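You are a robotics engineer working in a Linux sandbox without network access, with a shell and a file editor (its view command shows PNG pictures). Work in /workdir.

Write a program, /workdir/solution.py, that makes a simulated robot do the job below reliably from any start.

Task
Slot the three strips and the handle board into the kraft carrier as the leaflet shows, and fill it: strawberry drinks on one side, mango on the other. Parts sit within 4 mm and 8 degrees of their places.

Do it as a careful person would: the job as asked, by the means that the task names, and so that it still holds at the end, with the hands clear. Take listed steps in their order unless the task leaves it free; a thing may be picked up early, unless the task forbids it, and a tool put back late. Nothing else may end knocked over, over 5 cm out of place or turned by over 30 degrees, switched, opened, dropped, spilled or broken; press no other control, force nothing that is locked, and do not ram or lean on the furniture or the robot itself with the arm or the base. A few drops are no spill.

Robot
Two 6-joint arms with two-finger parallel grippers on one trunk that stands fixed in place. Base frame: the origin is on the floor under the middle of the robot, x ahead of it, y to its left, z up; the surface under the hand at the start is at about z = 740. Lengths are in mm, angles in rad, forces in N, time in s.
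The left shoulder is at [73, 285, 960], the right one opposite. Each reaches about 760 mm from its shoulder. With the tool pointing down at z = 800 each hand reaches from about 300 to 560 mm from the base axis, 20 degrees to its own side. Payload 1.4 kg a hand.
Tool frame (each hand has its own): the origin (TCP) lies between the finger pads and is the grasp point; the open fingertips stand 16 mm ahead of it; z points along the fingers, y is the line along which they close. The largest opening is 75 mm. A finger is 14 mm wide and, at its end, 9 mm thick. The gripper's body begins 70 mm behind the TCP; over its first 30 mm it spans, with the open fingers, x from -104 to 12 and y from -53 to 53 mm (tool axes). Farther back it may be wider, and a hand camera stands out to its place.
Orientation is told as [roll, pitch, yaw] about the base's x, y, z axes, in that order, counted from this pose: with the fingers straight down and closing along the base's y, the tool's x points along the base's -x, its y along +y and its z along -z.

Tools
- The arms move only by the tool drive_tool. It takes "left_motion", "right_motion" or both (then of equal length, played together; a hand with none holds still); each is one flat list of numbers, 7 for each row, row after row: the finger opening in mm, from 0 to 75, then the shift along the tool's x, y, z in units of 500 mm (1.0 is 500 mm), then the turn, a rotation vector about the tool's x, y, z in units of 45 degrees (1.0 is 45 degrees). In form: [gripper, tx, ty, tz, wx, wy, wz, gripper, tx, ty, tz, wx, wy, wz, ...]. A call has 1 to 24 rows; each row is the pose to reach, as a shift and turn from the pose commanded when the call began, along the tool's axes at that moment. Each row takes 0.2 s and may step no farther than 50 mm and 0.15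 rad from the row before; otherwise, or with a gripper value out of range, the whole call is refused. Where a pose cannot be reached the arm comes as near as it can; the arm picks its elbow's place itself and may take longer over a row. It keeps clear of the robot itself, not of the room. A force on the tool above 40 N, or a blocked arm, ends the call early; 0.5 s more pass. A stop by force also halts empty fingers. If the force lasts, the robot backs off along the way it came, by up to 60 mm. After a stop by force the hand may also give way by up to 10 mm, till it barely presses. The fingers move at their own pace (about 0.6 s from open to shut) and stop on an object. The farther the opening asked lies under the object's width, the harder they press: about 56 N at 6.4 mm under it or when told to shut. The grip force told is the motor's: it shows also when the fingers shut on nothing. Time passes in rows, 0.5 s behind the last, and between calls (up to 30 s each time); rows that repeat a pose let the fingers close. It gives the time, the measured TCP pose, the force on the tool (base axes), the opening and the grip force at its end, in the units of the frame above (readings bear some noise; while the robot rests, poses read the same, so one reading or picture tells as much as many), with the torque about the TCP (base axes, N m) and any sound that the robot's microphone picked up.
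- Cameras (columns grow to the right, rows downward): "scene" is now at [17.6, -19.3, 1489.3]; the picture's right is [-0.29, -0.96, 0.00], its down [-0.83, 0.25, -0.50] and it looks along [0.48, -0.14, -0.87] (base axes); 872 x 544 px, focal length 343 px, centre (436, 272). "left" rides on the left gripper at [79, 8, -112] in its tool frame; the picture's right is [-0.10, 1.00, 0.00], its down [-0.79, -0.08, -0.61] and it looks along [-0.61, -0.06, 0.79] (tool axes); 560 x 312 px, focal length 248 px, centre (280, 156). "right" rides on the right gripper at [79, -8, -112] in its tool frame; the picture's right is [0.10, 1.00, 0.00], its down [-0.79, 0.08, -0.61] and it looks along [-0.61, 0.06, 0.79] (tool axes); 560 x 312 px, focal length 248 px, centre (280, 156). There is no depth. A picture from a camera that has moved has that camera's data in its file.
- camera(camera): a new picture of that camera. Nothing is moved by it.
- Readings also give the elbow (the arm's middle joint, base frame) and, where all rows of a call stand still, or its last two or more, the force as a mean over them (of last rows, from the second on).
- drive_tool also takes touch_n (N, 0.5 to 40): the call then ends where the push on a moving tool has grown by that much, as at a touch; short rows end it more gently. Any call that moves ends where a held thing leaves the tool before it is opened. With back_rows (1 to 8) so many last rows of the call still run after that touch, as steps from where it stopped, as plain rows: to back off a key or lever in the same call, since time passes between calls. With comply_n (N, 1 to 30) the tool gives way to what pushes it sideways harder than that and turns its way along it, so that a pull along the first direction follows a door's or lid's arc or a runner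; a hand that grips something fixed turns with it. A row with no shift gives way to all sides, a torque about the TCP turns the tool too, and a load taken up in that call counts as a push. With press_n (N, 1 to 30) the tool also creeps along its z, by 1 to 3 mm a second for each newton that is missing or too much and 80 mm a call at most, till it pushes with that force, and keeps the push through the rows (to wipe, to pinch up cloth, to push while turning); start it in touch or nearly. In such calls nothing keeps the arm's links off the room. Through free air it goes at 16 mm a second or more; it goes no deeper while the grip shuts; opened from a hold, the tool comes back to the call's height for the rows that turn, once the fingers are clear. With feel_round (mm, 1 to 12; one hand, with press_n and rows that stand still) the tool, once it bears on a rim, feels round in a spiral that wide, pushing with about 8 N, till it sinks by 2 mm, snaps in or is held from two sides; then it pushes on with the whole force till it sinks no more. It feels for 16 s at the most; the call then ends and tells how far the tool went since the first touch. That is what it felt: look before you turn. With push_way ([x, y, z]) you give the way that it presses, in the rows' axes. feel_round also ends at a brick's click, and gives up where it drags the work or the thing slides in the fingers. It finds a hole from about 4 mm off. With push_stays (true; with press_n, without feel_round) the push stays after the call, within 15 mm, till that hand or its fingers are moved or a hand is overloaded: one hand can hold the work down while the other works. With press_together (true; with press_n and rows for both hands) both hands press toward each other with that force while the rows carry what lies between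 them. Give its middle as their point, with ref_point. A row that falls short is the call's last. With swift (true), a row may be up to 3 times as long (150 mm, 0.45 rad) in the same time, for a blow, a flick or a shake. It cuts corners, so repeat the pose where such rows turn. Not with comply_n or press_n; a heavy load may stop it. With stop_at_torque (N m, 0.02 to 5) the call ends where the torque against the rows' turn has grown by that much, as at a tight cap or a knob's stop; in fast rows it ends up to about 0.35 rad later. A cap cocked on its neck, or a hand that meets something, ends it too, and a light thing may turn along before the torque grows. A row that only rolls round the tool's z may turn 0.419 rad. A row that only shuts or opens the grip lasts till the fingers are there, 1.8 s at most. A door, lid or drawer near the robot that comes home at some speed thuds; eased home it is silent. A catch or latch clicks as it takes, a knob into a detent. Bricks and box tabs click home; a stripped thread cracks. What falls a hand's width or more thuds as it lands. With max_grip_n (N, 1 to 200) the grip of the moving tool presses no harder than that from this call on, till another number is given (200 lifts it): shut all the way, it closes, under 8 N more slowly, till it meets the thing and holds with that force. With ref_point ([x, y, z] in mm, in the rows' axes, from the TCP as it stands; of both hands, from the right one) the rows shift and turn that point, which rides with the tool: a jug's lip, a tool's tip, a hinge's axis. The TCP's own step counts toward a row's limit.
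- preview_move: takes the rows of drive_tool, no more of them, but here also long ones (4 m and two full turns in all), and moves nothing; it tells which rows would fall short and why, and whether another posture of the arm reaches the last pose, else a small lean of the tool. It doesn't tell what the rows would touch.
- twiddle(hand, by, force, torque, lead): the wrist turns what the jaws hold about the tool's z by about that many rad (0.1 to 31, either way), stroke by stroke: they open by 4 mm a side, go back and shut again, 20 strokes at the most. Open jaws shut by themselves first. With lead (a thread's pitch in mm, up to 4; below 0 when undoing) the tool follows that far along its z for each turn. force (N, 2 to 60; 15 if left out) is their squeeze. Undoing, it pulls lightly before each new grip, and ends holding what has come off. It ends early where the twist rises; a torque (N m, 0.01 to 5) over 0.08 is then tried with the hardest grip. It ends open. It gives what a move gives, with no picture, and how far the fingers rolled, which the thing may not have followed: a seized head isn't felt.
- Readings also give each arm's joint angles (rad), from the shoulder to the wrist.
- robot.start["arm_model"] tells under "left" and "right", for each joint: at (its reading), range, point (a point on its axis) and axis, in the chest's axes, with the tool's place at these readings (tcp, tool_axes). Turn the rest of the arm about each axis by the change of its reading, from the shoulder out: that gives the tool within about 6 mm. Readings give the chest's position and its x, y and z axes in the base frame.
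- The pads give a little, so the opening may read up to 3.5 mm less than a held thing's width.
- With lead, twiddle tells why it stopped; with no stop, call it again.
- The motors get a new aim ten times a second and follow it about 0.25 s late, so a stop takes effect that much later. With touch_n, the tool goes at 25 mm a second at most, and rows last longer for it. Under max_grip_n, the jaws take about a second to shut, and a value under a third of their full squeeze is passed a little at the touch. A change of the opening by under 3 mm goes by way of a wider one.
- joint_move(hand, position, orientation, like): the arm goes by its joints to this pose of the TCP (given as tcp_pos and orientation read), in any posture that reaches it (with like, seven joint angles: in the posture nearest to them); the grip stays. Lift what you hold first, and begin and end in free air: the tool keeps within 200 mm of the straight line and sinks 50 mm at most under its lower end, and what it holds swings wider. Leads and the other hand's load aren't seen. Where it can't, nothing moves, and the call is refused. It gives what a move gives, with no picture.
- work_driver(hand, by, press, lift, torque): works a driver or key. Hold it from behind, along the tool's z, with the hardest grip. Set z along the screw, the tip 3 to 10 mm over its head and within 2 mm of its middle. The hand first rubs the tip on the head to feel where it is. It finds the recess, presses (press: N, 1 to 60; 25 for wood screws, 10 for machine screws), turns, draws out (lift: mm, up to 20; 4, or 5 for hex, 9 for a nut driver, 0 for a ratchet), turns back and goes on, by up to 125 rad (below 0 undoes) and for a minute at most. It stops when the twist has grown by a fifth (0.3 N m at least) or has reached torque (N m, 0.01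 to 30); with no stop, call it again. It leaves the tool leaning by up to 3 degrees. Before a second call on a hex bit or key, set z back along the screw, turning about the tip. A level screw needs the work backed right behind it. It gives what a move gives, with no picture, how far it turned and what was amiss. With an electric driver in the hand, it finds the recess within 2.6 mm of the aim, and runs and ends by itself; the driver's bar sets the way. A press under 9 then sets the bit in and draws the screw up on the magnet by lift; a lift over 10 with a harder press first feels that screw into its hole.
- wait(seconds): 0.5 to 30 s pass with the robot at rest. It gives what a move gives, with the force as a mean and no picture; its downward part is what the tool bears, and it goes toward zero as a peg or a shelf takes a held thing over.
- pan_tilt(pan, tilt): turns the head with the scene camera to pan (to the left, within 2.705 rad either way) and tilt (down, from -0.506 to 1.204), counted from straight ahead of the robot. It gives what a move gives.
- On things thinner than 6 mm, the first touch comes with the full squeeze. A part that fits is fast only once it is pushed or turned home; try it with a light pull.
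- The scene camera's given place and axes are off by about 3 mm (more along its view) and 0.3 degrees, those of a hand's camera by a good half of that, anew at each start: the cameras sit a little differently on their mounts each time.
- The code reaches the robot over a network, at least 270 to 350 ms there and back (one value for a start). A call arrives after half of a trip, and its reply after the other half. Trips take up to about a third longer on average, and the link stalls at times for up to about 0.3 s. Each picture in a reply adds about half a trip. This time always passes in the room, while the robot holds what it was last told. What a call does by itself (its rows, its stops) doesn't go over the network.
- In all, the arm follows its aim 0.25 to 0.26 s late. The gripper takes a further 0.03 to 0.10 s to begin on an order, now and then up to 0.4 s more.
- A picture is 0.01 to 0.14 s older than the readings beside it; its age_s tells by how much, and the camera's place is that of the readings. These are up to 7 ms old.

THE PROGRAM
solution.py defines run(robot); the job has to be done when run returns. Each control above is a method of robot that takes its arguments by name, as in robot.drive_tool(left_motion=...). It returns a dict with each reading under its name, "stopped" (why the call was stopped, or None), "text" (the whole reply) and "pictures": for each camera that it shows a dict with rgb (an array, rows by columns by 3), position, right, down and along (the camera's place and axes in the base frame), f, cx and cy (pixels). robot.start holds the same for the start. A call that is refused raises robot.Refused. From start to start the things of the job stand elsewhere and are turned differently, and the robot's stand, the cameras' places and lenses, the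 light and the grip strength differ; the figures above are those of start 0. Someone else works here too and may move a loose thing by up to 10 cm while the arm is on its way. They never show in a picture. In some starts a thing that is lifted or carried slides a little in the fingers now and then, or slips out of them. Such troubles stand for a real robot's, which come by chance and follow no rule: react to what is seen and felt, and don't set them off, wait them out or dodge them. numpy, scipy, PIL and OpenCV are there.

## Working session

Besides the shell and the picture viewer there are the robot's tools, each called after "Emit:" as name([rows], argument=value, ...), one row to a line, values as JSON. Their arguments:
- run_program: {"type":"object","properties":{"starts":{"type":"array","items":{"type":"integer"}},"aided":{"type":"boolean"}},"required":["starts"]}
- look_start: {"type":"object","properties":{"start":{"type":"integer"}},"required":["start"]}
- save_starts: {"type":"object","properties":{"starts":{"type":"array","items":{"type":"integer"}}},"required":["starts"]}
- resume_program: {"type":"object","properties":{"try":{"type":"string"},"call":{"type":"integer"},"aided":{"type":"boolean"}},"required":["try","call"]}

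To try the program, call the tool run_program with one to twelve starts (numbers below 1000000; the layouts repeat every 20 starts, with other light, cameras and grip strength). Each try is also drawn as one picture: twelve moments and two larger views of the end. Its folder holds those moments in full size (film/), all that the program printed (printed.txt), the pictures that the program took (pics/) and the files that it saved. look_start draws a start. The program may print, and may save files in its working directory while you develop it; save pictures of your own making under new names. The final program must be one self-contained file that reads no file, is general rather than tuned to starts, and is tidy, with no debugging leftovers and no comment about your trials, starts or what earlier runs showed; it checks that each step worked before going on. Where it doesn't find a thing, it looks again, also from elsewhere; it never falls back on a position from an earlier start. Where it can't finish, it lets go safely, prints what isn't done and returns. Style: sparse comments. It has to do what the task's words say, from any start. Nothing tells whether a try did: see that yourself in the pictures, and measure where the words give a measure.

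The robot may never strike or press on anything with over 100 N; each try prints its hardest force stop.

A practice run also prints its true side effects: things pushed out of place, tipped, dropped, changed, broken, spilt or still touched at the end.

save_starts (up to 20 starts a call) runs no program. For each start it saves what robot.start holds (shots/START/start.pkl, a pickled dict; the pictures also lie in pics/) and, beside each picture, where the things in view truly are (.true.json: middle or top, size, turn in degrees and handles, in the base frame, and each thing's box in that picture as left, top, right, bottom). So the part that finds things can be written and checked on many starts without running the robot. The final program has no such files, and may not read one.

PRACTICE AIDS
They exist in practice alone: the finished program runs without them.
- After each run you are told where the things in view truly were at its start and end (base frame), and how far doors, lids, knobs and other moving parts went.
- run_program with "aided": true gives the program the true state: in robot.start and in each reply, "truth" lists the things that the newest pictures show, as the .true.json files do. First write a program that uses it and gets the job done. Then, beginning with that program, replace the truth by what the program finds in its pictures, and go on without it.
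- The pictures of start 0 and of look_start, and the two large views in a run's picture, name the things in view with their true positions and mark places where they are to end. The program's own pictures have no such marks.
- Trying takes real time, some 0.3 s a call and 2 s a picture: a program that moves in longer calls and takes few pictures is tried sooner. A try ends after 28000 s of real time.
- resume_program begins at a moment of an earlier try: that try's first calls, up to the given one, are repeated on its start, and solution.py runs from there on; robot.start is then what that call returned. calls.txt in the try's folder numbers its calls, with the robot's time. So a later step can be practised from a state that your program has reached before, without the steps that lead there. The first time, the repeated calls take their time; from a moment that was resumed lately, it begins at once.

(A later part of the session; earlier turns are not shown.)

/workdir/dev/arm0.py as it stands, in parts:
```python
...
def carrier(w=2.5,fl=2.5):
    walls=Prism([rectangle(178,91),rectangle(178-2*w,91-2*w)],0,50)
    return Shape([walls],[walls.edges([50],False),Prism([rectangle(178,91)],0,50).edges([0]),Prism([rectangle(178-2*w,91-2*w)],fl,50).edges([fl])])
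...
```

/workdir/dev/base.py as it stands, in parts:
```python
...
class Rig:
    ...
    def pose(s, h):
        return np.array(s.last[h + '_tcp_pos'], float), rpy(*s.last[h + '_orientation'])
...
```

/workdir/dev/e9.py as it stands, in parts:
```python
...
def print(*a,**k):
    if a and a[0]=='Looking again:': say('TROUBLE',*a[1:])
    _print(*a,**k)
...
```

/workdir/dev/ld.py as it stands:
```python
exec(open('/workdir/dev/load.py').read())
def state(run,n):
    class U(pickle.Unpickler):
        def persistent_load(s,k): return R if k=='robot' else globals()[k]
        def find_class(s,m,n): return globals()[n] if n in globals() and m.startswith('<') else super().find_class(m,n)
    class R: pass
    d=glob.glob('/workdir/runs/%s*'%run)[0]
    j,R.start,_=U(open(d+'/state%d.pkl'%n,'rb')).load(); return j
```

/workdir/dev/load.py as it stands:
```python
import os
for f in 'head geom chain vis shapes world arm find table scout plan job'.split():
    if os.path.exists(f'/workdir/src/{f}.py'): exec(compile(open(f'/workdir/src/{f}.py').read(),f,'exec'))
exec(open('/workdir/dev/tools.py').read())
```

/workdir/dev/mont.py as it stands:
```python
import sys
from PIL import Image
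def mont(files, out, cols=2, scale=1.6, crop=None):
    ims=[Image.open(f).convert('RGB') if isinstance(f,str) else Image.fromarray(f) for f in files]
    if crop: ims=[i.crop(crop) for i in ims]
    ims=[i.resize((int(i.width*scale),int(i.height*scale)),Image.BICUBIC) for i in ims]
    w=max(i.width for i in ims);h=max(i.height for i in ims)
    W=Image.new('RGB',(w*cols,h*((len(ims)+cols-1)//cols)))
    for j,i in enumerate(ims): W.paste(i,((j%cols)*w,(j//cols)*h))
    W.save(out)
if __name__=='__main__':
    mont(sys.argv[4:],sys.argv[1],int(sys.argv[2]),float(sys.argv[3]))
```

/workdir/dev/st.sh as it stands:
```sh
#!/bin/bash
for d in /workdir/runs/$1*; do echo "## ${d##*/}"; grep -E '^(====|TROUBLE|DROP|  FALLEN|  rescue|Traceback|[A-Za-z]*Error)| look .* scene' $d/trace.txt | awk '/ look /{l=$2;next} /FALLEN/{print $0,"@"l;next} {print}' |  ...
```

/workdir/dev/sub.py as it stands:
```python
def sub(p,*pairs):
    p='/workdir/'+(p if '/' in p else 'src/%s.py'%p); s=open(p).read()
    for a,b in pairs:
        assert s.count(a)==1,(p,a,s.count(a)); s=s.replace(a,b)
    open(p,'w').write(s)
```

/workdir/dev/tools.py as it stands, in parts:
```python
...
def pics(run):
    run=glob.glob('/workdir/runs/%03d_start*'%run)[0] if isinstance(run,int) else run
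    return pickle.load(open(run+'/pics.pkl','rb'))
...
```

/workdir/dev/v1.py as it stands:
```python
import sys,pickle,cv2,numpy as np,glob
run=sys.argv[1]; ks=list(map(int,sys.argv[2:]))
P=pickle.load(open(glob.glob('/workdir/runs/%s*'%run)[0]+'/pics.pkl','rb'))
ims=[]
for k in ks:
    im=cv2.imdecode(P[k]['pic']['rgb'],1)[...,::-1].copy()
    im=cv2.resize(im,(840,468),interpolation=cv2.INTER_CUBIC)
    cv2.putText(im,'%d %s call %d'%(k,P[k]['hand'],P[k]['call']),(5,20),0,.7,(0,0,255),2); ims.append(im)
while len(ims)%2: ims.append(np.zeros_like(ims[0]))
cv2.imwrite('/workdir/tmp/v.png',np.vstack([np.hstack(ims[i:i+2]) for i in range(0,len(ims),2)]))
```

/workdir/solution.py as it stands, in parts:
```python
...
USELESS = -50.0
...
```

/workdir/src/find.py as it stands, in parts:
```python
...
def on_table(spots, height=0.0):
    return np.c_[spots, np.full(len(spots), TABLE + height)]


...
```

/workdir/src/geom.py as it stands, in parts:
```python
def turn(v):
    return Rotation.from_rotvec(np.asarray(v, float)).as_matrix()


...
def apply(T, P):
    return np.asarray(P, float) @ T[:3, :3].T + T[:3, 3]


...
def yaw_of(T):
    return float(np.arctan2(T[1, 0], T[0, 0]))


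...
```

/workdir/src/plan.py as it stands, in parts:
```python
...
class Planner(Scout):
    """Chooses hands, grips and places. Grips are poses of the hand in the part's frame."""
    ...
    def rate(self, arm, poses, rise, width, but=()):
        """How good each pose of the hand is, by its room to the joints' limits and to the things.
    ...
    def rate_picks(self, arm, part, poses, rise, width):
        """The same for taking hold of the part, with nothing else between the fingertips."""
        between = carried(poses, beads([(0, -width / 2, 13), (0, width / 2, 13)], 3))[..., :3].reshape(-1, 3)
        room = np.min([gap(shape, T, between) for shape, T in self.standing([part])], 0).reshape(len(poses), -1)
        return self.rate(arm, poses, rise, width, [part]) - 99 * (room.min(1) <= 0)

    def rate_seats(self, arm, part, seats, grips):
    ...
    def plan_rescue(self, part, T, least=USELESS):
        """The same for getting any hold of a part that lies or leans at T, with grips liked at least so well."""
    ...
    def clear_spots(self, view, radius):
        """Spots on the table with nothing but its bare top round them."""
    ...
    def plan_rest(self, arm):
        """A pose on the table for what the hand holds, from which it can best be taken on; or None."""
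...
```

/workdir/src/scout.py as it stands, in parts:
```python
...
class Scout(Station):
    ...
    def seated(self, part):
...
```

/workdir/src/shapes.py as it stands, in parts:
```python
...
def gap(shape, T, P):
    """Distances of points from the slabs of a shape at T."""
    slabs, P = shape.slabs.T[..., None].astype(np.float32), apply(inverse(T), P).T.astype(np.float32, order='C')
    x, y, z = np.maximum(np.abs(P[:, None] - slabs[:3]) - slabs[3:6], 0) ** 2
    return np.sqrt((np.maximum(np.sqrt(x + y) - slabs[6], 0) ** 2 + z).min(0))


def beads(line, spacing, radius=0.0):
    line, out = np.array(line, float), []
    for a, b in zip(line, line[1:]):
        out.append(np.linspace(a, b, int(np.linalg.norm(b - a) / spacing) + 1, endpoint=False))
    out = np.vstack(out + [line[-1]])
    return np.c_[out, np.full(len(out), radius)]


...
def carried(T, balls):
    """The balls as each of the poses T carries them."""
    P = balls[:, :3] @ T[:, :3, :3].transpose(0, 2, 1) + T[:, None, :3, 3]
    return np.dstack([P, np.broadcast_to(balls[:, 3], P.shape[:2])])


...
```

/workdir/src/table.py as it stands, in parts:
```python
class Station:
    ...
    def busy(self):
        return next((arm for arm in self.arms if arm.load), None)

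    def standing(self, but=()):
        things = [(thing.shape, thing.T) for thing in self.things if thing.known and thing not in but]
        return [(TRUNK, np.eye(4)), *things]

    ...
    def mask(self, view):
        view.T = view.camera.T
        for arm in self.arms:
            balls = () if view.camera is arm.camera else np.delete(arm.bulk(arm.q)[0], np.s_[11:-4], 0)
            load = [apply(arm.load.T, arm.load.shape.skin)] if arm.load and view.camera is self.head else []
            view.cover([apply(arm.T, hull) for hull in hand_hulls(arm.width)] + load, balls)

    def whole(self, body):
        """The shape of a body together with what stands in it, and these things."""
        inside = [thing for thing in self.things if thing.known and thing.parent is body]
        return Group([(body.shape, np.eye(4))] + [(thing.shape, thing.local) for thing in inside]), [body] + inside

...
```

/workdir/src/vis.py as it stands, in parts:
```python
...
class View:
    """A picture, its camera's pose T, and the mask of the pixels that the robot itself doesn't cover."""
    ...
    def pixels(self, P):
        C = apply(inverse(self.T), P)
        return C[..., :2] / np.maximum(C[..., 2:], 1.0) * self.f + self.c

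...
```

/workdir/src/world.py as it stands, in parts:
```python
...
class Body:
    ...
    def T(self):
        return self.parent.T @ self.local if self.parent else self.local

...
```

View /workdir/tmp/v.png

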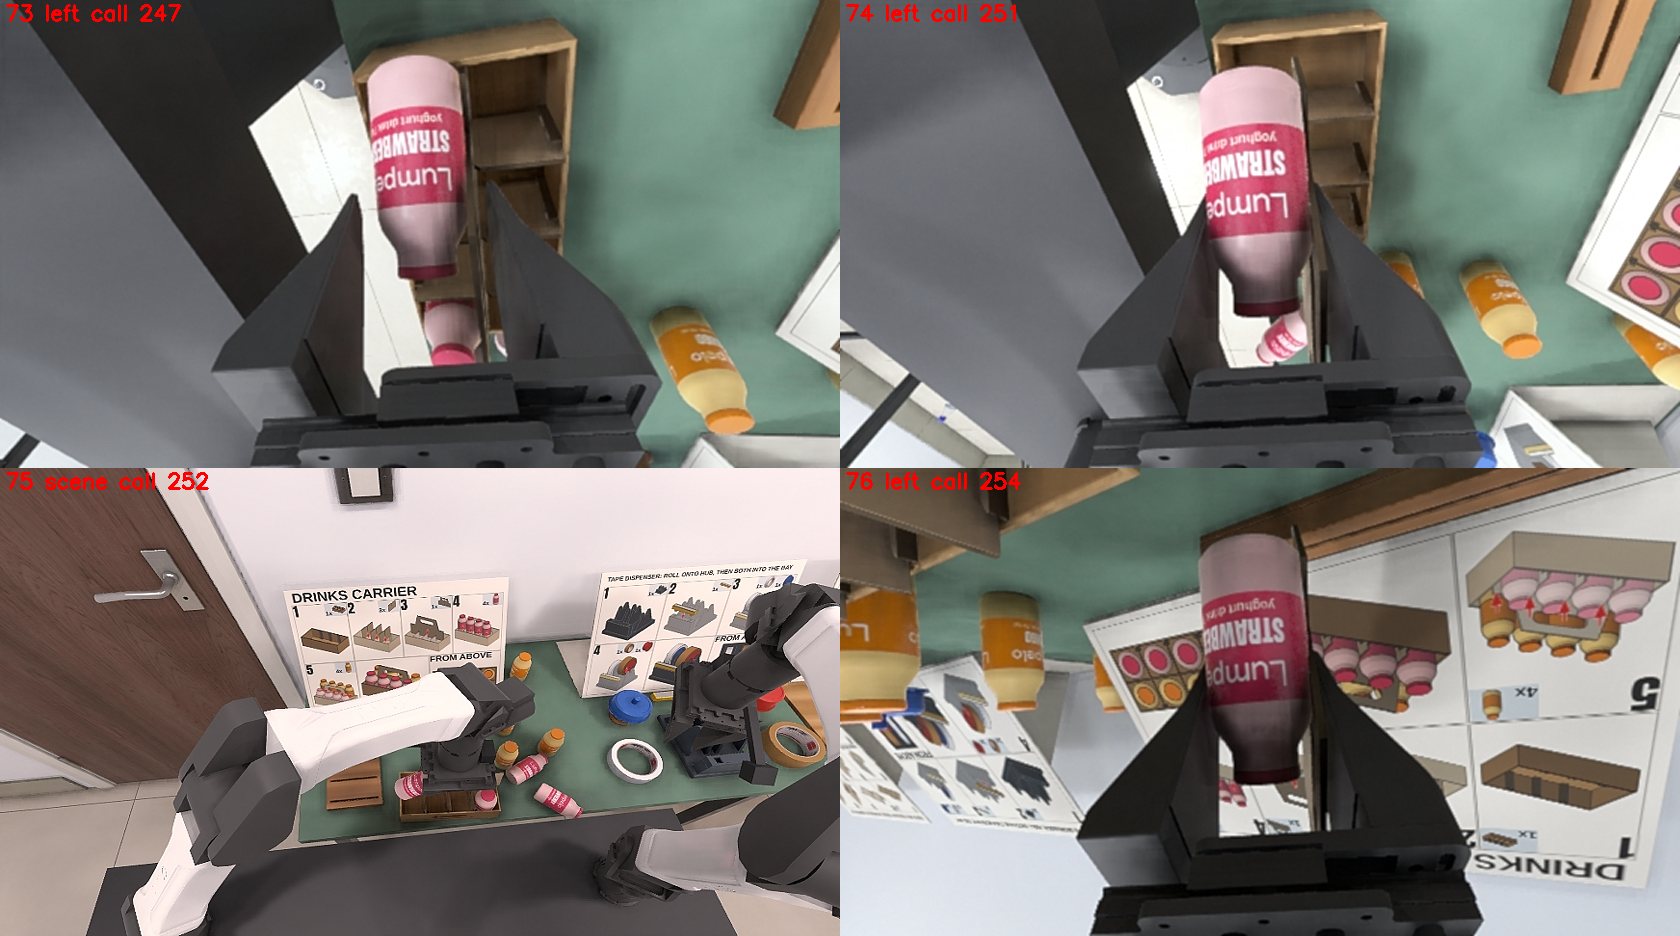

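```bash
cd /workdir && python dev/v1.py 058_start254 93 94 95 96; awk '/CHECKPOINT 30[0-9]/,/CHECKPOINT 32[0-9]/' runs/058_start254/trace.txt | cut -c1-200 | grep -v '^     ' | head -50; ls runs/058_start254/state*
```

```text
CHECKPOINT 300 cpu 351
  jaws left 14.0 -> 13.9
==== AT [ 259.7 -166.3   77.1] inland [79.9]
  jaws right 0.0 -> 0.0
  jaws right 36.8 -> 36.9
 travel right [ 235. -410.  985.] yaw -23 tilt 6 miss 0.5
 look 90 scene call 305
  FALLEN BOTTLE strawberry 1 [ 277.4 -156.1  815.7] axis [0.  0.9 0.5] 0.89/69 truth off 10 cpu 3
 look 91 right call 307
  FALLEN BOTTLE strawberry 2 [ 277.4 -156.6  815.9] axis [0.  0.9 0.5] 0.93/71 truth off 11 cpu 10
CHECKPOINT 307 cpu 384
  rescue -3.8 right [ 3.2  0.2 42.7]
==== PICK s2 right span 38.4 at [ 3.2  0.2 42.7] z [ 0.1  0.2 -1. ] y [-1.   0.1 -0.1]
 travel right [ 271.2 -157.   873.8] yaw 86 tilt 12 miss 1.6
 look 92 right call 309
  slide right [ 275.5 -157.   834.8] err [-0.1  0.8  0.3] 0.3° F [0.6, -0.4, 1.3] w 51.1
 look 93 right call 311
  slide right [ 277.1 -157.2  818.9] err [ 0.5 -0.7  0.3] 0.4° F [0.7, 1.0, 0.3] w 51.1
  jaws right 0 -> 38.6
  slide right [ 275.5 -158.6  894.7] err [-0.7 -1.4 -2.5] 0.6° F [0.6, 0.8, -1.2] w 38.2
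 look 94 right call 315
CHECKPOINT 315 cpu 399
==== ASIDE s2 right
 look 95 scene call 316
 travel right [ 240.9 -397.2  812.3] yaw 86 tilt -17 miss 91.8
 look 96 right call 318
TROUBLE a part has turned in the fingers
CHECKPOINT 318 cpu 424
  jaws left 14.0 -> 13.9
==== AT [ 325.1 -430.4   97.4] inland [145.]
  jaws right 0.0 -> 38.1
  slide right [ 324.4 -389.9  917.6] err [-54.4  -3.  -41.1] 18.5° F [-0.3, 0.4, -2.0] w 38.1
  slide right [ 324.4 -389.9  917.6] err [-5.9 -2.4  0.5] 1.8° F [0.1, -0.6, -1.5] w 38.1
 travel right [ 307.1 -383.9  898.7] yaw 90 tilt -14 miss 1.9
 look 97 scene call 325
 look 98 left call 327
 travel left [235. 410. 985.] yaw 23 tilt 6 miss 2.0
 look 99 right call 330
TROUBLE the carrier, the rack or the stand is not to be seen
CHECKPOINT 330 cpu 449
  jaws left 14.0 -> 13.9
==== AT [ 498.4 -140.   166.5] inland [315.]
  jaws right 0.0 -> 38.1
 travel right [481.9 -91.7 908.5] yaw 103 tilt 9 miss 2.2
 look 100 scene call 335
 look 101 right call 337
 look 102 left call 340
  FALLEN BOTTLE mango 1 [ 395.1 -212.9  787.2] axis [-0.  0.  1.] 0.85/68 truth off 16 cpu 5
 travel left [235. 410. 985.] yaw 23 tilt 6 miss 1.0
 look 103 right call 344
runs/058_start254/state0.pkl
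runs/058_start254/state117.pkl
runs/058_start254/state131.pkl
runs/058_start254/state14.pkl
runs/058_start254/state151.pkl
runs/058_start254/state157.pkl
runs/058_start254/state162.pkl
runs/058_start254/state173.pkl
runs/058_start254/state198.pkl
runs/058_start254/state208.pkl
runs/058_start254/state212.pkl
runs/058_start254/state22.pkl
runs/058_start254/state221.pkl
runs/058_start254/state232.pkl
runs/058_start254/state234.pkl
runs/058_start254/state255.pkl
runs/058_start254/state266.pkl
runs/058_start254/state287.pkl
runs/058_start254/state298.pkl
runs/058_start254/state300.pkl
runs/058_start254/state307.pkl
runs/058_start254/state315.pkl
runs/058_start254/state318.pkl
runs/058_start254/state330.pkl
runs/058_start254/state346.pkl
runs/058_start254/state355.pkl
runs/058_start254/state365.pkl
runs/058_start254/state381.pkl
runs/058_start254/state387.pkl
runs/058_start254/state395.pkl
runs/058_start254/state401.pkl
runs/058_start254/state414.pkl
runs/058_start254/state42.pkl
runs/058_start254/state429.pkl
runs/058_start254/state437.pkl
runs/058_start254/state445.pkl
runs/058_start254/state453.pkl
runs/058_start254/state463.pkl
runs/058_start254/state471.pkl
runs/058_start254/state479.pkl
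runs/058_start254/state487.pkl
runs/058_start254/state496.pkl
runs/058_start254/state504.pkl
runs/058_start254/state515.pkl
runs/058_start254/state52.pkl
runs/058_start254/state523.pkl
runs/058_start254/state531.pkl
runs/058_start254/state539.pkl
runs/058_start254/state547.pkl
runs/058_start254/state555.pkl
runs/058_start254/state565.pkl
runs/058_start254/state573.pkl
runs/058_start254/state585.pkl
runs/058_start254/state608.pkl
runs/058_start254/state620.pkl
runs/058_start254/state622.pkl
runs/058_start254/state631.pkl
runs/058_start254/state642.pkl
runs/058_start254/state650.pkl
runs/058_start254/state661.pkl
runs/058_start254/state670.pkl
runs/058_start254/state681.pkl
runs/058_start254/state706.pkl
runs/058_start254/state714.pkl
runs/058_start254/state728.pkl
runs/058_start254/state737.pkl
runs/058_start254/state747.pkl
runs/058_start254/state752.pkl
runs/058_start254/state762.pkl
runs/058_start254/state773.pkl
runs/058_start254/state785.pkl
runs/058_start254/state791.pkl
runs/058_start254/state799.pkl
runs/058_start254/state807.pkl
runs/058_start254/state809.pkl
runs/058_start254/state815.pkl
runs/058_start254/state827.pkl
runs/058_start254/state841.pkl
runs/058_start254/state850.pkl
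runs/058_start254/state852.pkl
runs/058_start254/state859.pkl
runs/058_start254/state867.pkl
runs/058_start254/state875.pkl
runs/058_start254/state884.pkl
runs/058_start254/state893.pkl
runs/058_start254/state904.pkl
runs/058_start254/state921.pkl
runs/058_start254/state926.pkl
runs/058_start254/state936.pkl
runs/058_start254/state943.pkl
runs/058_start254/state947.pkl
runs/058_start254/state957.pkl
runs/058_start254/state964.pkl
runs/058_start254/state968.pkl
runs/058_start254/state978.pkl
```

View /workdir/tmp/v.png

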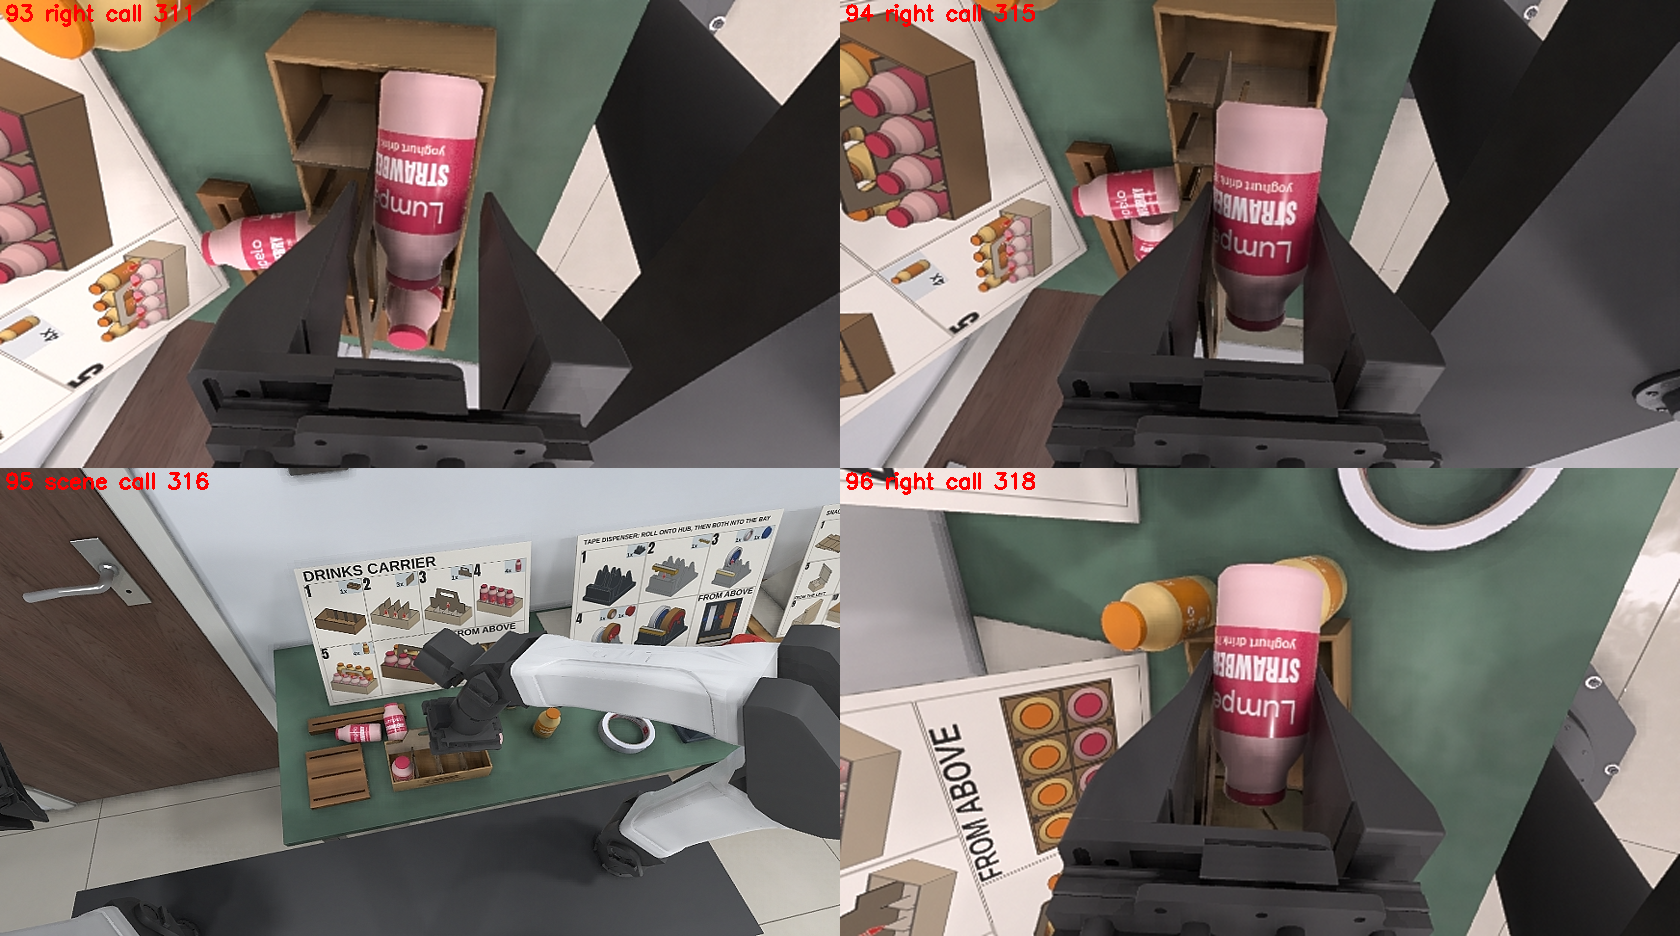

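```bash
cd /workdir && python - <<'E'
exec(open('dev/sub.py').read())
sub('plan',("""        \"\"\"The same for taking hold of the part, with nothing else between the fingertips.\"\"\"
        between = carried(poses, beads([(0, -width / 2, 13), (0, width / 2, 13)], 3))[..., :3].reshape(-1, 3)
        room = np.min([gap(shape, T, between) for shape, T in self.standing([part])], 0).reshape(len(poses), -1)
        return self.rate(arm, poses, rise, width, [part]) - 99 * (room.min(1) <= 0)
""","""        \"\"\"The same for taking hold of the part, with nothing else between the fingers.\"\"\"
        value = self.rate(arm, poses, rise, width, [part])
        good = np.flatnonzero(value > USELESS)
        for x, z in ((0, 13), (5, 0), (-18, 0), (5, -15), (-32, -15)) if len(good) else ():
            between = carried(poses[good], beads([(x, -width / 2, z), (x, width / 2, z)], 2))[..., :3].reshape(-1, 3)
            room = np.min([gap(shape, T, between) for shape, T in self.standing([part])], 0)
            value[good[room.reshape(len(good), -1).min(1) <= 0]] = -99
        return value
"""))
E
cat > dev/v2.py <<'E'
exec(open('/workdir/dev/ld.py').read())
import time
np.set_printoptions(suppress=True,precision=2,linewidth=200)
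for run,n in (('058_start232',243),('058_start254',307)):
    j=state(run,n)
    p=[p for p in j.parts if p.known and p.parent is j.carrier and not j.seated(p)][0]
    print(run,'local',p.local[:3,3],p.local[:3,2],'board',j.board.local[:3,3],j.board.local[:3,2], [b.local[:3,3] for b in j.whole(j.carrier)[1][5:]])
    for k in range(4):
        t=time.time(); v,a,G=j.plan_rescue(p,p.T); print(' ',round(v,1),a and a.hand,G is not None and (G[:3,3],(p.T@G)[:3,2],(p.T@G)[:3,1]),round(time.time()-t,1))
E
python dev/v2.py
```

```text
058_start232 local [-84.79 -19.92  49.48] [0.77 0.   0.63] board [ 0.03 -0.01  4.79] [-0.    0.01  1.  ] [array([-84.79, -19.92,  49.48]), array([ 64.94, -21.24,   4.81])]
  -7.7 right (array([ 0.08,  6.98, 28.22]), array([-0.06, -0.19, -0.98]), array([-1.  ,  0.03,  0.06])) 2.0
  -7.4 right (array([-0.38,  5.56, 26.53]), array([ 0.01, -0.39, -0.92]), array([-1.  , -0.02, -0.  ])) 2.1
  -10.6 left (array([-0.53,  5.09, 21.81]), array([ 0.05, -0.82, -0.57]), array([1.  , 0.04, 0.03])) 2.1
  -7.7 right (array([-0.57,  6.11, 31.14]), array([ 0.03, -0.06, -1.  ]), array([-1.  , -0.04, -0.02])) 2.2
058_start254 local [ 89.68 -22.5   56.9 ] [-0.89  0.01  0.45] board [-0.12 -0.19  4.88] [0.   0.01 1.  ] [array([ 89.68, -22.5 ,  56.9 ]), array([-65.83, -20.65,   4.27])]
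  -4.6 right (array([ 4.09,  0.57, 26.34]), array([ 0.06,  0.58, -0.81]), array([ 1.  , -0.04,  0.05])) 2.2
  -4.6 right (array([ 3.79,  0.8 , 25.32]), array([-0.01,  0.27, -0.96]), array([ 1.  , -0.01, -0.01])) 2.2
  -6.3 right (array([ 5.4 ,  0.39, 26.2 ]), array([ 0.13,  0.57, -0.81]), array([ 0.99, -0.07,  0.11])) 1.9
  -4.7 right (array([ 5.69,  1.16, 29.14]), array([-0.  ,  0.43, -0.9 ]), array([ 1.  , -0.01, -0.01])) 2.0
```

```bash
cd /workdir && cat > dev/v3.py <<'E'
exec(open('/workdir/dev/ld.py').read())
import time
np.set_printoptions(suppress=True,precision=2,linewidth=200)
for run,n in (('058_start232',243),('058_start254',307)):
    j=state(run,n)
    p=[p for p in j.parts if p.known and p.parent is j.carrier and not j.seated(p)][0]
    for b in j.whole(j.carrier)[1][5:]:
        if b is not p: b.known=False
    print(run,j.carrier.T[:3,3],np.degrees(yaw_of(j.carrier.T)))
    for y in (-21,21):
      for x0,z0,el in ((-85,49.5,39),(-90,57,27),(-43,50,39),(0,50,39),(43,50,39),(-70,77.5,0),(-42,77.5,0),(-15,77.5,0),(20,77.5,0)):
        out=[]
        for s in (1,-1):
            e=np.radians(el); p.local=pose((x0*s,y,z0),turn(Y*s*(np.pi/2-e)))
            v,a,G=j.plan_rescue(p,p.T); out.append('%6.1f %s'%(v,'' if v<USELESS else '%s h%.0f'%(a.hand[0],G[2,3])))
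        print(y,x0,z0,el,'%-16s %-16s'%tuple(out))
E
python dev/v3.py
```

```text
058_start232 [259.42 -86.93 740.02] -89.40841441006336
-21 -85 49.5 39   -7.7 r h31       -7.4 r h23    
-21 -90 57 27   -6.8 r h26       -6.4 r h25    
-21 -43 50 39  -91.6            -91.5          
-21 0 50 39   12.7 r h90       13.4 r h89    
-21 43 50 39   15.6 r h90       15.8 r h89    
-21 -70 77.5 0  -91.7            -15.8 r h3     
-21 -42 77.5 0  -91.7            -91.8          
-21 -15 77.5 0    9.7 r h89      -92.2          
-21 20 77.5 0   12.6 r h89       -3.7 r h46    
21 -85 49.5 39   -5.0 l h24       -8.9 r h34    
21 -90 57 27   -4.2 r h30       -6.4 l h30    
21 -43 50 39  -91.7            -92.3          
21 0 50 39   13.1 r h90       12.9 l h89    
21 43 50 39   15.9 r h90       16.3 r h88    
21 -70 77.5 0  -92.0            -92.1          
21 -42 77.5 0  -92.3            -92.2          
21 -15 77.5 0  -91.9            -92.5          
21 20 77.5 0   11.8 r h87       -2.8 r h46    
058_start254 [ 299.66 -104.52  739.97] -90.36370602956355
-21 -85 49.5 39   -6.0 l h25       -5.8 r h26    
-21 -90 57 27   -6.1 l h19       -4.9 r h28    
-21 -43 50 39  -92.6            -92.7          
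-21 0 50 39   12.5 r h90       12.5 r h87    
-21 43 50 39   15.6 r h90       15.7 r h89    
-21 -70 77.5 0  -92.8            -13.2 r h8     
-21 -42 77.5 0  -92.7            -92.6          
-21 -15 77.5 0   12.2 r h88        3.6 r h88    
-21 20 77.5 0    9.5 r h87        0.4 r h52    
21 -85 49.5 39   -6.8 l h25       -4.4 r h26    
21 -90 57 27   -6.0 l h24       -5.5 r h26    
21 -43 50 39  -92.3            -92.4          
21 0 50 39   12.3 r h90       12.6 r h89    
21 43 50 39   15.3 r h90       15.4 l h89    
21 -70 77.5 0   -6.9 r h7       -11.2 r h8     
21 -42 77.5 0  -92.5            -92.7          
21 -15 77.5 0   12.1 r h88      -92.6          
21 20 77.5 0   11.3 r h87       -2.3 r h56    
```

```bash
cd /workdir && dev/st.sh 058_start232 | cut -c1-400 | tail -90; grep -h 'board FAIL' runs/05[0-8]*/trace.txt | awk '{print $3}' | sort | tr '\n' ' '; for d in runs/04[5-9]* runs/05[0-8]*; do [ -f $d/trace.txt ] && n=$(grep -E 'board FAIL 0\.(0|1|2[0-5])[0-9]*/([3-9][0-9]|[0-9]{3})' $d/trace.txt | wc -l) && [ $n -gt 0 ] && echo $d $n; done
```

```text
## 058_start232
PICK strip0 l; INSERT strip0 l; PICK strip1 l; INSERT strip1 l; PICK strip2 l; INSERT strip2 l; PICK board l; INSERT board l; PICK s2 r; INSERT s2 r; LOW 11
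DROP (('travel'), 0.6635014455096165) 19 29
TROUBLE a part slipped out of the fingers
AT [ 221. -150.7 77.8] inland [30.]
 FALLEN BOTTLE strawberry 1 [ 300.3 -253.5 759.2] axis [ 0.5 -0.9 -0. ] 0.94/48 truth off 3 cpu 4 @52
 FALLEN BOTTLE strawberry 2 [ 299.8 -253.9 760.1] axis [ 0.5 -0.9 -0. ] 0.83/84 truth off 2 cpu 6 @52
 FALLEN BOTTLE strawberry 1 [ 220.3 -291.4 760.3] axis [-0.7 -0.7 -0. ] 0.91/42 truth off 2 cpu 3 @52
 FALLEN BOTTLE strawberry 2 [ 220.7 -292. 759.6] axis [-0.7 -0.7 -0. ] 0.77/81 truth off 1 cpu 7 @52
PICK s3 r; INSERT s3 r; LOW 14
PICK s0 r; TROUBLE a part slipped out of the fingers
AT [ 246.9 -354.3 21.4] inland [52.]
PICK s0 r; INSERT s0 r; LOW 27
DROP (('travel'), 0.9286167459338283) 60 65
TROUBLE a part slipped out of the fingers
AT [219.4 -24.2 76.9] inland [30.]
 FALLEN BOTTLE strawberry 1 [239.8 -35.3 814.6] axis [ 0. -0.8 0.6] 0.87/66 truth off 3 cpu 4 @68
 FALLEN BOTTLE strawberry 2 [239.4 -34.9 816.2] axis [ 0. -0.8 0.6] 0.84/80 truth off 4 cpu 9 @68
 rescue 3.5 left [ 0.2 2.3 51.9]
PICK s0 l; ASIDE s0 left
PICK s0 r; INSERT s0 r; LOW 11
TROUBLE a thing is not where it was
AT [216.7 -22.8 77.4] inland [25.]
INSERT s0 r; TROUBLE a thing is not where it was
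AT [236. -20.5 63.1] inland [45.]
INSERT s0 r; TROUBLE a thing is not where it was
AT [237.2 -19.7 63.4] inland [45.]
ASIDE s0 right
PICK s0 r; TROUBLE a part slipped out of the fingers
AT [ 408.3 -382. 21.7] inland [215.]
PICK s0 r; INSERT s0 r; LOW 33
TROUBLE a part slipped out of the fingers
AT [ 464. -304.4 23.2] inland [271.]
PICK s0 r; INSERT s0 r; LOW 31
TROUBLE a thing is not where it was
AT [235.6 -20.9 5.5] inland [45.]
INSERT s0 r;  rescue -93.0 left [ 1.6 8.1 89.3]
 rescue -4.7 right [ 0.1 4.2 32.6]
PICK s2 r; ASIDE s2 right
 rescue -93.1 left [ 1.3 6.7 89.8]
 rescue -2.0 right [ 0.3 7.6 39.4]
PICK s2 r; ASIDE s2 right
 rescue -10.6 right [ 4.2 6.9 49.4]
PICK s1 r; ASIDE s1 right
 rescue -0.4 right [ 2.5 4.1 38. ]
PICK s1 r; ASIDE s1 right
 rescue -1.5 right [ 3.6 5.9 40. ]
PICK s1 r; ASIDE s1 right
DROP (('travel'), 0.5719147217722415) 26 46
TROUBLE a part slipped out of the fingers
AT [ 285.2 -413.5 70.8] inland [91.]
 FALLEN BOTTLE strawberry 1 [ 218.5 -364.4 758.6] axis [-0.9 -0.5 -0.1] 0.78/44 truth off 2 cpu 1 @138
 FALLEN BOTTLE strawberry 2 [ 217.8 -364.9 756.8] axis [-0.9 -0.4 -0. ] 0.77/81 truth off 3 cpu 2 @138
 rescue -4.0 right [ 1. 8. 39.8]
PICK s1 r; ASIDE s1 right
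 rescue -2.2 right [ 0.3 3. 42.4]
PICK s1 r; ASIDE s1 right
 rescue -4.0 right [ 0.5 3.2 44.9]
PICK s1 r; ASIDE s1 right
 rescue -3.9 right [ 0.9 6.8 41. ]
PICK s1 r; ASIDE s1 right
 rescue -1.1 right [ 1.1 6.4 37.7]
PICK s1 r; ASIDE s1 right
 rescue -1.6 right [ 1.1 7.5 37.9]
PICK s1 r; ASIDE s1 right
 rescue -1.3 right [ 1.2 6.5 40.3]
PICK s1 r; ASIDE s1 right
 rescue -1.9 right [ 0.7 5.2 44.6]
PICK s1 r; ASIDE s1 right
 rescue -1.6 right [ 0.4 4.7 41.5]
PICK s1 r; ASIDE s1 right
 rescue -1.3 right [ 0.5 6.3 35.2]
PICK s1 r; ASIDE s1 right

0.04/37 0.07/35 0.10/71 0.10/95 0.12/111 0.15/172 0.15/63 0.16/19 0.16/77 0.17/61 0.17/61 0.18/108 0.18/16 0.18/160 0.18/85 0.19/117 0.21/128 0.21/40 0.21/53 0.21/58 0.22/108 0.22/164 0.22/168 0.22/50 0.22/64 0.22/64 0.22/82 0.22/89 0.23/49 0.23/89 0.23/94 0.24/20 0.24/30 0.24/43 0.24/51 0.25/118 0.25/77 0.25/98 0.26/152 0.26/72 0.27/121 0.27/127 0.27/15 0.27/52 0.28/159 0.28/24 0.28/45 0.29/27 0.29/41 0.29/71 0.30/69 0.31/101 0.31/30 0.31/87 0.32/151 0.33/113 0.33/32 0.33/48 0.33/59 0.33/96 0.34/72 0.34/76 0.35/29 0.35/71 0.35/71 0.36/79 0.39/92 0.40/29 0.40/75 0.41/42 0.41/51 0.41/74 0.42/120 0.42/120 0.42/23 0.43/105 0.43/112 0.43/13 0.43/17 0.43/32 0.43/53 0.43/77 0.43/78 0.43/86 0.43/96 0.44/125 0.44/138 0.44/142 0.44/21 0.44/26 0.44/37 0.44/55 0.44/55 0.44/70 0.45/120 0.45/130 0.45/145 0.45/29 0.45/29 0.45/38 0.45/39 0.45/42 0.45/50 0.45/52 0.45/66 0.45/94 0.46/138 0.46/49 0.46/60 0.46/61 0.46/70 0.46/75 0.46/85 0.47/13 0.47/29 0.47/36 0.47/65 0.47/89 0.48/123 0.48/27 0.48/28 0.48/33 0.48/34 0.48/42 0.48/57 0.48/57 0.48/70 0.48/70 0.48/76 0.48/77 0.48/85 0.48/89 0.48/96 0.49/31 0.49/52 0.49/66 0.49/70 0.50/78 runs/046_start62 2
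runs/046_start76 2
runs/047_start62 1
runs/047_start63 1
runs/058_start232 14
runs/058_start254 21
```

```bash
cd /workdir && grep -nE '^(==== PICK|==== ASIDE|CHECKPOINT| travel)' runs/058_start232/trace.txt | tail -42 | cut -c1-160; grep -B12 -E 'board FAIL 0\.(0|1|2[0-5])[0-9]*/([3-9][0-9]|[0-9]{3})' runs/04[67]_start{62,76,63}/trace.txt 2>/dev/null | grep -E '====|TROUB|board|look' | cut -c1-150 | head -60
```

```text
1389:==== PICK s1 right span 38.4 at [ 0.9  6.8 41. ] z [ 0.3 -0.5 -0.8] y [0.8 0.6 0. ]
1390: travel right [ 287.9 -359.8  821.3] yaw -56 tilt 36 miss 1.5
1408:CHECKPOINT 555 cpu 694
1409:==== ASIDE s1 right
1411: travel right [ 276.  -359.5  816.9] yaw -78 tilt 37 miss 0.8
1422:CHECKPOINT 563 cpu 707
1424:==== PICK s1 right span 38.4 at [ 1.1  6.4 37.7] z [-0.1  0.  -1. ] y [-1.  -0.2  0. ]
1425: travel right [ 278.8 -354.7  821. ] yaw 102 tilt 1 miss 2.0
1444:CHECKPOINT 575 cpu 711
1445:==== ASIDE s1 right
1447: travel right [ 286.8 -354.8  815.3] yaw 102 tilt 2 miss 0.8
1458:CHECKPOINT 583 cpu 723
1460:==== PICK s1 right span 38.4 at [ 1.1  7.5 37.9] z [ 0. -0. -1.] y [-1.  -0.2 -0. ]
1461: travel right [ 285.1 -356.1  821. ] yaw 102 tilt -0 miss 1.1
1477:CHECKPOINT 591 cpu 727
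1478:==== ASIDE s1 right
1480: travel right [ 423.9 -327.4  816.6] yaw -40 tilt -0 miss 3.3
1491:CHECKPOINT 600 cpu 738
1493:==== PICK s1 right span 38.4 at [ 1.2  6.5 40.3] z [ 0.  0. -1.] y [0.7 0.8 0. ]
1494: travel right [ 420.4 -327.2  819.8] yaw -41 tilt -0 miss 0.4
1509:CHECKPOINT 608 cpu 742
1510:==== ASIDE s1 right
1512: travel right [ 443.5 -324.7  815.9] yaw -102 tilt -1 miss 0.8
1523:CHECKPOINT 616 cpu 753
1525:==== PICK s1 right span 38.4 at [ 0.7  5.2 44.6] z [-0.  0. -1.] y [ 1.  -0.2 -0. ]
1526: travel right [ 447.1 -322.4  817.9] yaw -102 tilt -2 miss 0.6
1543:CHECKPOINT 624 cpu 758
1544:==== ASIDE s1 right
1546: travel right [ 456.8 -333.1  814.5] yaw -110 tilt -2 miss 1.8
1557:CHECKPOINT 632 cpu 770
1559:==== PICK s1 right span 38.4 at [ 0.4  4.7 41.5] z [-0.   0.1 -1. ] y [ 0.9 -0.3 -0. ]
1560: travel right [ 457.5 -336.5  817.9] yaw -110 tilt -2 miss 1.3
1577:CHECKPOINT 640 cpu 775
1578:==== ASIDE s1 right
1580: travel right [ 455.6 -336.2  814.1] yaw -116 tilt -3 miss 1.2
1591:CHECKPOINT 648 cpu 783
1593:==== PICK s1 right span 38.4 at [ 0.5  6.3 35.2] z [-0. -0. -1.] y [-0.9  0.4  0. ]
1594: travel right [ 457.  -343.3  819.6] yaw 65 tilt -1 miss 2.4
1612:CHECKPOINT 659 cpu 787
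1613:==== ASIDE s1 right
1615: travel right [ 251.7 -378.7  816. ] yaw 86 tilt -0 miss 2.0
1629: travel right [ 235. -410.  985.] yaw -23 tilt 6 miss 1.9
runs/046_start62/trace.txt- look 100 right call 334
runs/046_start62/trace.txt-==== INSERT m1 right
runs/046_start62/trace.txt-==== SHIFT (20, -25, 0.05)
runs/046_start62/trace.txt- look 101 right call 337
runs/046_start62/trace.txt:     board FAIL 0.24/66 
runs/046_start62/trace.txt-==== ASIDE m1 right
runs/046_start62/trace.txt- look 104 scene call 345
runs/046_start62/trace.txt- look 105 right call 349
runs/046_start62/trace.txt:     board FAIL 0.19/71 
runs/047_start62/trace.txt- look 45 right call 143
runs/047_start62/trace.txt-==== INSERT s2 right
runs/047_start62/trace.txt-==== SHIFT (-40, 70, -0.15)
runs/047_start62/trace.txt- look 46 right call 145
runs/047_start62/trace.txt:     board FAIL 0.22/77 
runs/046_start76/trace.txt-==== INSERT s2 left
runs/046_start76/trace.txt-==== SHIFT (-40, 70, -0.15)
runs/046_start76/trace.txt- look 65 left call 208
runs/046_start76/trace.txt- look 66 right call 210
runs/046_start76/trace.txt:     board FAIL 0.25/51 
runs/046_start76/trace.txt- look 117 right call 373
runs/046_start76/trace.txt-==== INSERT m1 right
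runs/046_start76/trace.txt-==== SHIFT (20, -25, 0.05)
runs/046_start76/trace.txt- look 118 right call 376
runs/046_start76/trace.txt:     board FAIL 0.25/53 
runs/047_start63/trace.txt- look 71 right call 243
runs/047_start63/trace.txt-==== INSERT s2 right
runs/047_start63/trace.txt-==== SHIFT (-40, 70, -0.15)
runs/047_start63/trace.txt- look 72 right call 246
runs/047_start63/trace.txt:     board FAIL 0.13/107 
```

View /workdir/runs/058_start232/film.png

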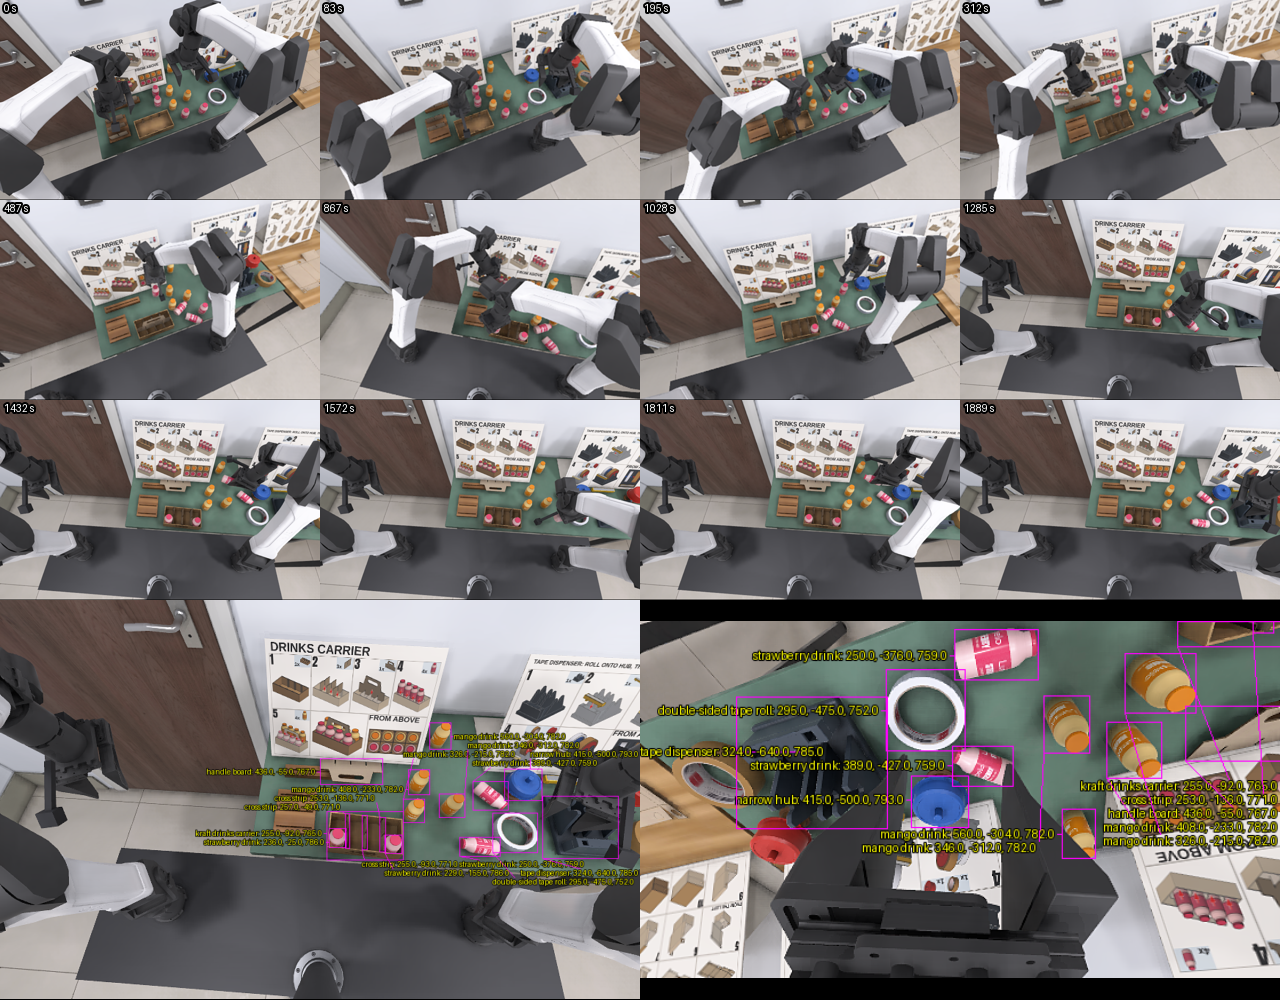

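```bash
cd /workdir && cat dev/tools.py | head -60; cat > dev/v4.py <<'E'
exec(open('/workdir/dev/ld.py').read())
import time,sys
np.set_printoptions(suppress=True,precision=2,linewidth=200)
run=sys.argv[1]
P=pics(run)
for n in map(int,sys.argv[2:]):
    j=state(run,n); arm=j.busy(); p=arm.load
    e=[e for e in P if e['hand']=='scene' and e['call']>=n][0]
    def look(a=None):
        v=View(e['pic'],j.head); j.mask(v); return v
    j.look=look
    res=[]
    old=Planner.onward
    def onward(s,part,T,cells):
        r=old(s,part,T,cells); res.append((r,T)); return r
    Planner.onward=onward
    t=time.time(); T=j.plan_rest(arm); Planner.onward=old
    v=look()
    print(n,'spots',len(j.clear_spots(v,47)),len(j.clear_spots(v,28)),len(j.clear_spots(v,36)),'tried',len(res),'good',sum(r>USELESS for r,_ in res),'best',max(r for r,_ in res),apply(T,Z*42),T[:3,2],round(time.time()-t))
    im=e['pic']['rgb'][...,::-1].copy(); im=cv2.resize(im,None,fx=2,fy=2)
    for rad,c in ((28,(255,0,0)),(47,(0,0,255))):
        for u in v.pixels(on_table(j.clear_spots(v,rad))): cv2.circle(im,tuple((2*u).astype(int)),2,c,-1)
    cv2.imwrite('/workdir/tmp/v.png',im)
E
python dev/v4.py 058_start232 555 575 591 608 624
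```

```text
import sys,time,pickle,glob,json; sys.path.insert(0,'/workdir/dev')
from mont import mont
def rectify(view,T,xr,yr,sc=6,grid=10,gain=1.0):
    xs=np.arange(xr[0],xr[1],1/sc);ys=np.arange(yr[1],yr[0],-1/sc)
    P=np.stack([*np.meshgrid(xs,ys),np.zeros((len(ys),len(xs)))],-1)
    U=view.pixels(apply(T,P)).astype(np.float32)
    im=cv2.remap(view.rgb,U[...,0],U[...,1],cv2.INTER_CUBIC)
    im=np.clip(255*(im/255.)**(1/gain),0,255).astype(np.uint8)
    for x in np.arange(np.ceil(xr[0]/grid)*grid,xr[1],grid):
        cv2.putText(im,'%d'%x,(int((x-xr[0])*sc)-10,12),0,.4,(0,255,255))
        for y in np.arange(np.ceil(yr[0]/grid)*grid,yr[1],grid):
            cv2.drawMarker(im,(int(round((x-xr[0])*sc)),int(round((yr[1]-y)*sc))),(0,0,255),cv2.MARKER_CROSS,7)
            cv2.putText(im,'%d'%y,(2,int((yr[1]-y)*sc)+4),0,.4,(0,255,255))
    return im
def overlay(view,items,sc=3,gain=1.0,mask=False):
    im=cv2.resize(view.rgb,None,fx=sc,fy=sc,interpolation=cv2.INTER_CUBIC)
    im=np.clip(255*(im/255.)**(1/gain),0,255).astype(np.uint8)
    if mask:
        m=cv2.resize(view.free,None,fx=sc,fy=sc,interpolation=cv2.INTER_NEAREST); im[cv2.morphologyEx(m,cv2.MORPH_GRADIENT,np.ones((2,2)))>0]=(255,0,0)
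    for k,(shape,T) in enumerate(items):
        mid,half=view.marks(shape,T,[b for j,b in enumerate(items) if j!=k])
        for a,b in zip(view.pixels(apply(T,mid-half*.6)),view.pixels(apply(T,mid+half*.6))):
            cv2.line(im,tuple(np.int32(((a+.5)*sc-.5)*16)),tuple(np.int32(((b+.5)*sc-.5)*16)),(0,0,255) if shape is not CARRIER else (255,0,255),1,cv2.LINE_AA,4)
    return im
np.set_printoptions(suppress=True,precision=2,linewidth=170)
XZ=pose((0,0,0),turn(X*np.pi/2))
SH={'kraft drinks carrier':CARRIER,'cross strip':STRIP,'handle board':BOARD,'strawberry drink':BOTTLE,'mango drink':BOTTLE}
def truths(T):
    return [(SH[t['name']],flat(t['centre'][0],t['centre'][1],np.radians(t['yaw']),t['foot_top_z'][0])) for t in T if t['name'] in SH]
def shape_of(n):
    return CARRIER if n=='carrier' else RACK if n=='rack' else STAND if n=='stand' else BOARD if n=='board' else STRIP if n.startswith('strip') else LEAFLET if n.startswith('leaf') else BOTTLE
def pics(run):
    run=glob.glob('/workdir/runs/%03d_start*'%run)[0] if isinstance(run,int) else run
    return pickle.load(open(run+'/pics.pkl','rb'))
def view_of(e):
    p=dict(e['pic'],rgb=cv2.imdecode(e['pic']['rgb'],1)); v=View(p); v.T=e['T']; v.free=np.unpackbits(e['free'])[:v.free.size].reshape(v.free.shape); v.things=dict(e['things']); v.arms=e['arms']; v.hand=e['hand']
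    v.items=lambda but=():[(shape_of(n),T) for n,T in v.things.items() if n not in but]
    return vTraceback (most recent call last):
  File "/workdir/dev/v4.py", line 5, in <module>
    P=pics(run)
  File "<string>", line 34, in pics
FileNotFoundError: [Errno 2] No such file or directory: '058_start232/pics.pkl'
```

```bash
cd /workdir && sed -i "s#P=pics(run)#P=pics('/workdir/runs/'+run)#; s#^    def look(a=None):#    e=dict(e,pic=dict(e['pic'],rgb=cv2.imdecode(e['pic']['rgb'],1)))\n    def look(a=None):#" dev/v4.py && python dev/v4.py 058_start232 555 575 591 608 624
```

```text
555 spots 52 203 142 tried 20 good 0 best -92.4717885968769 [ 276.  -360.   759.3] [ 0.21 -0.98  0.  ] 8
575 spots 57 214 151 tried 22 good 0 best -92.09987395355505 [ 288.   -360.    759.16] [ 0.21 -0.98  0.  ] 8
591 spots 57 214 150 tried 21 good 0 best -92.36607332791786 [ 420.   -324.    759.24] [-0.76  0.65  0.  ] 8
608 spots 52 202 139 tried 20 good 0 best -92.32215061277431 [ 444.   -324.    759.13] [0.2  0.98 0.  ] 9
624 spots 52 202 139 tried 20 good 0 best -92.2527794526261 [ 456.   -336.    759.29] [0.34 0.94 0.  ] 7
```

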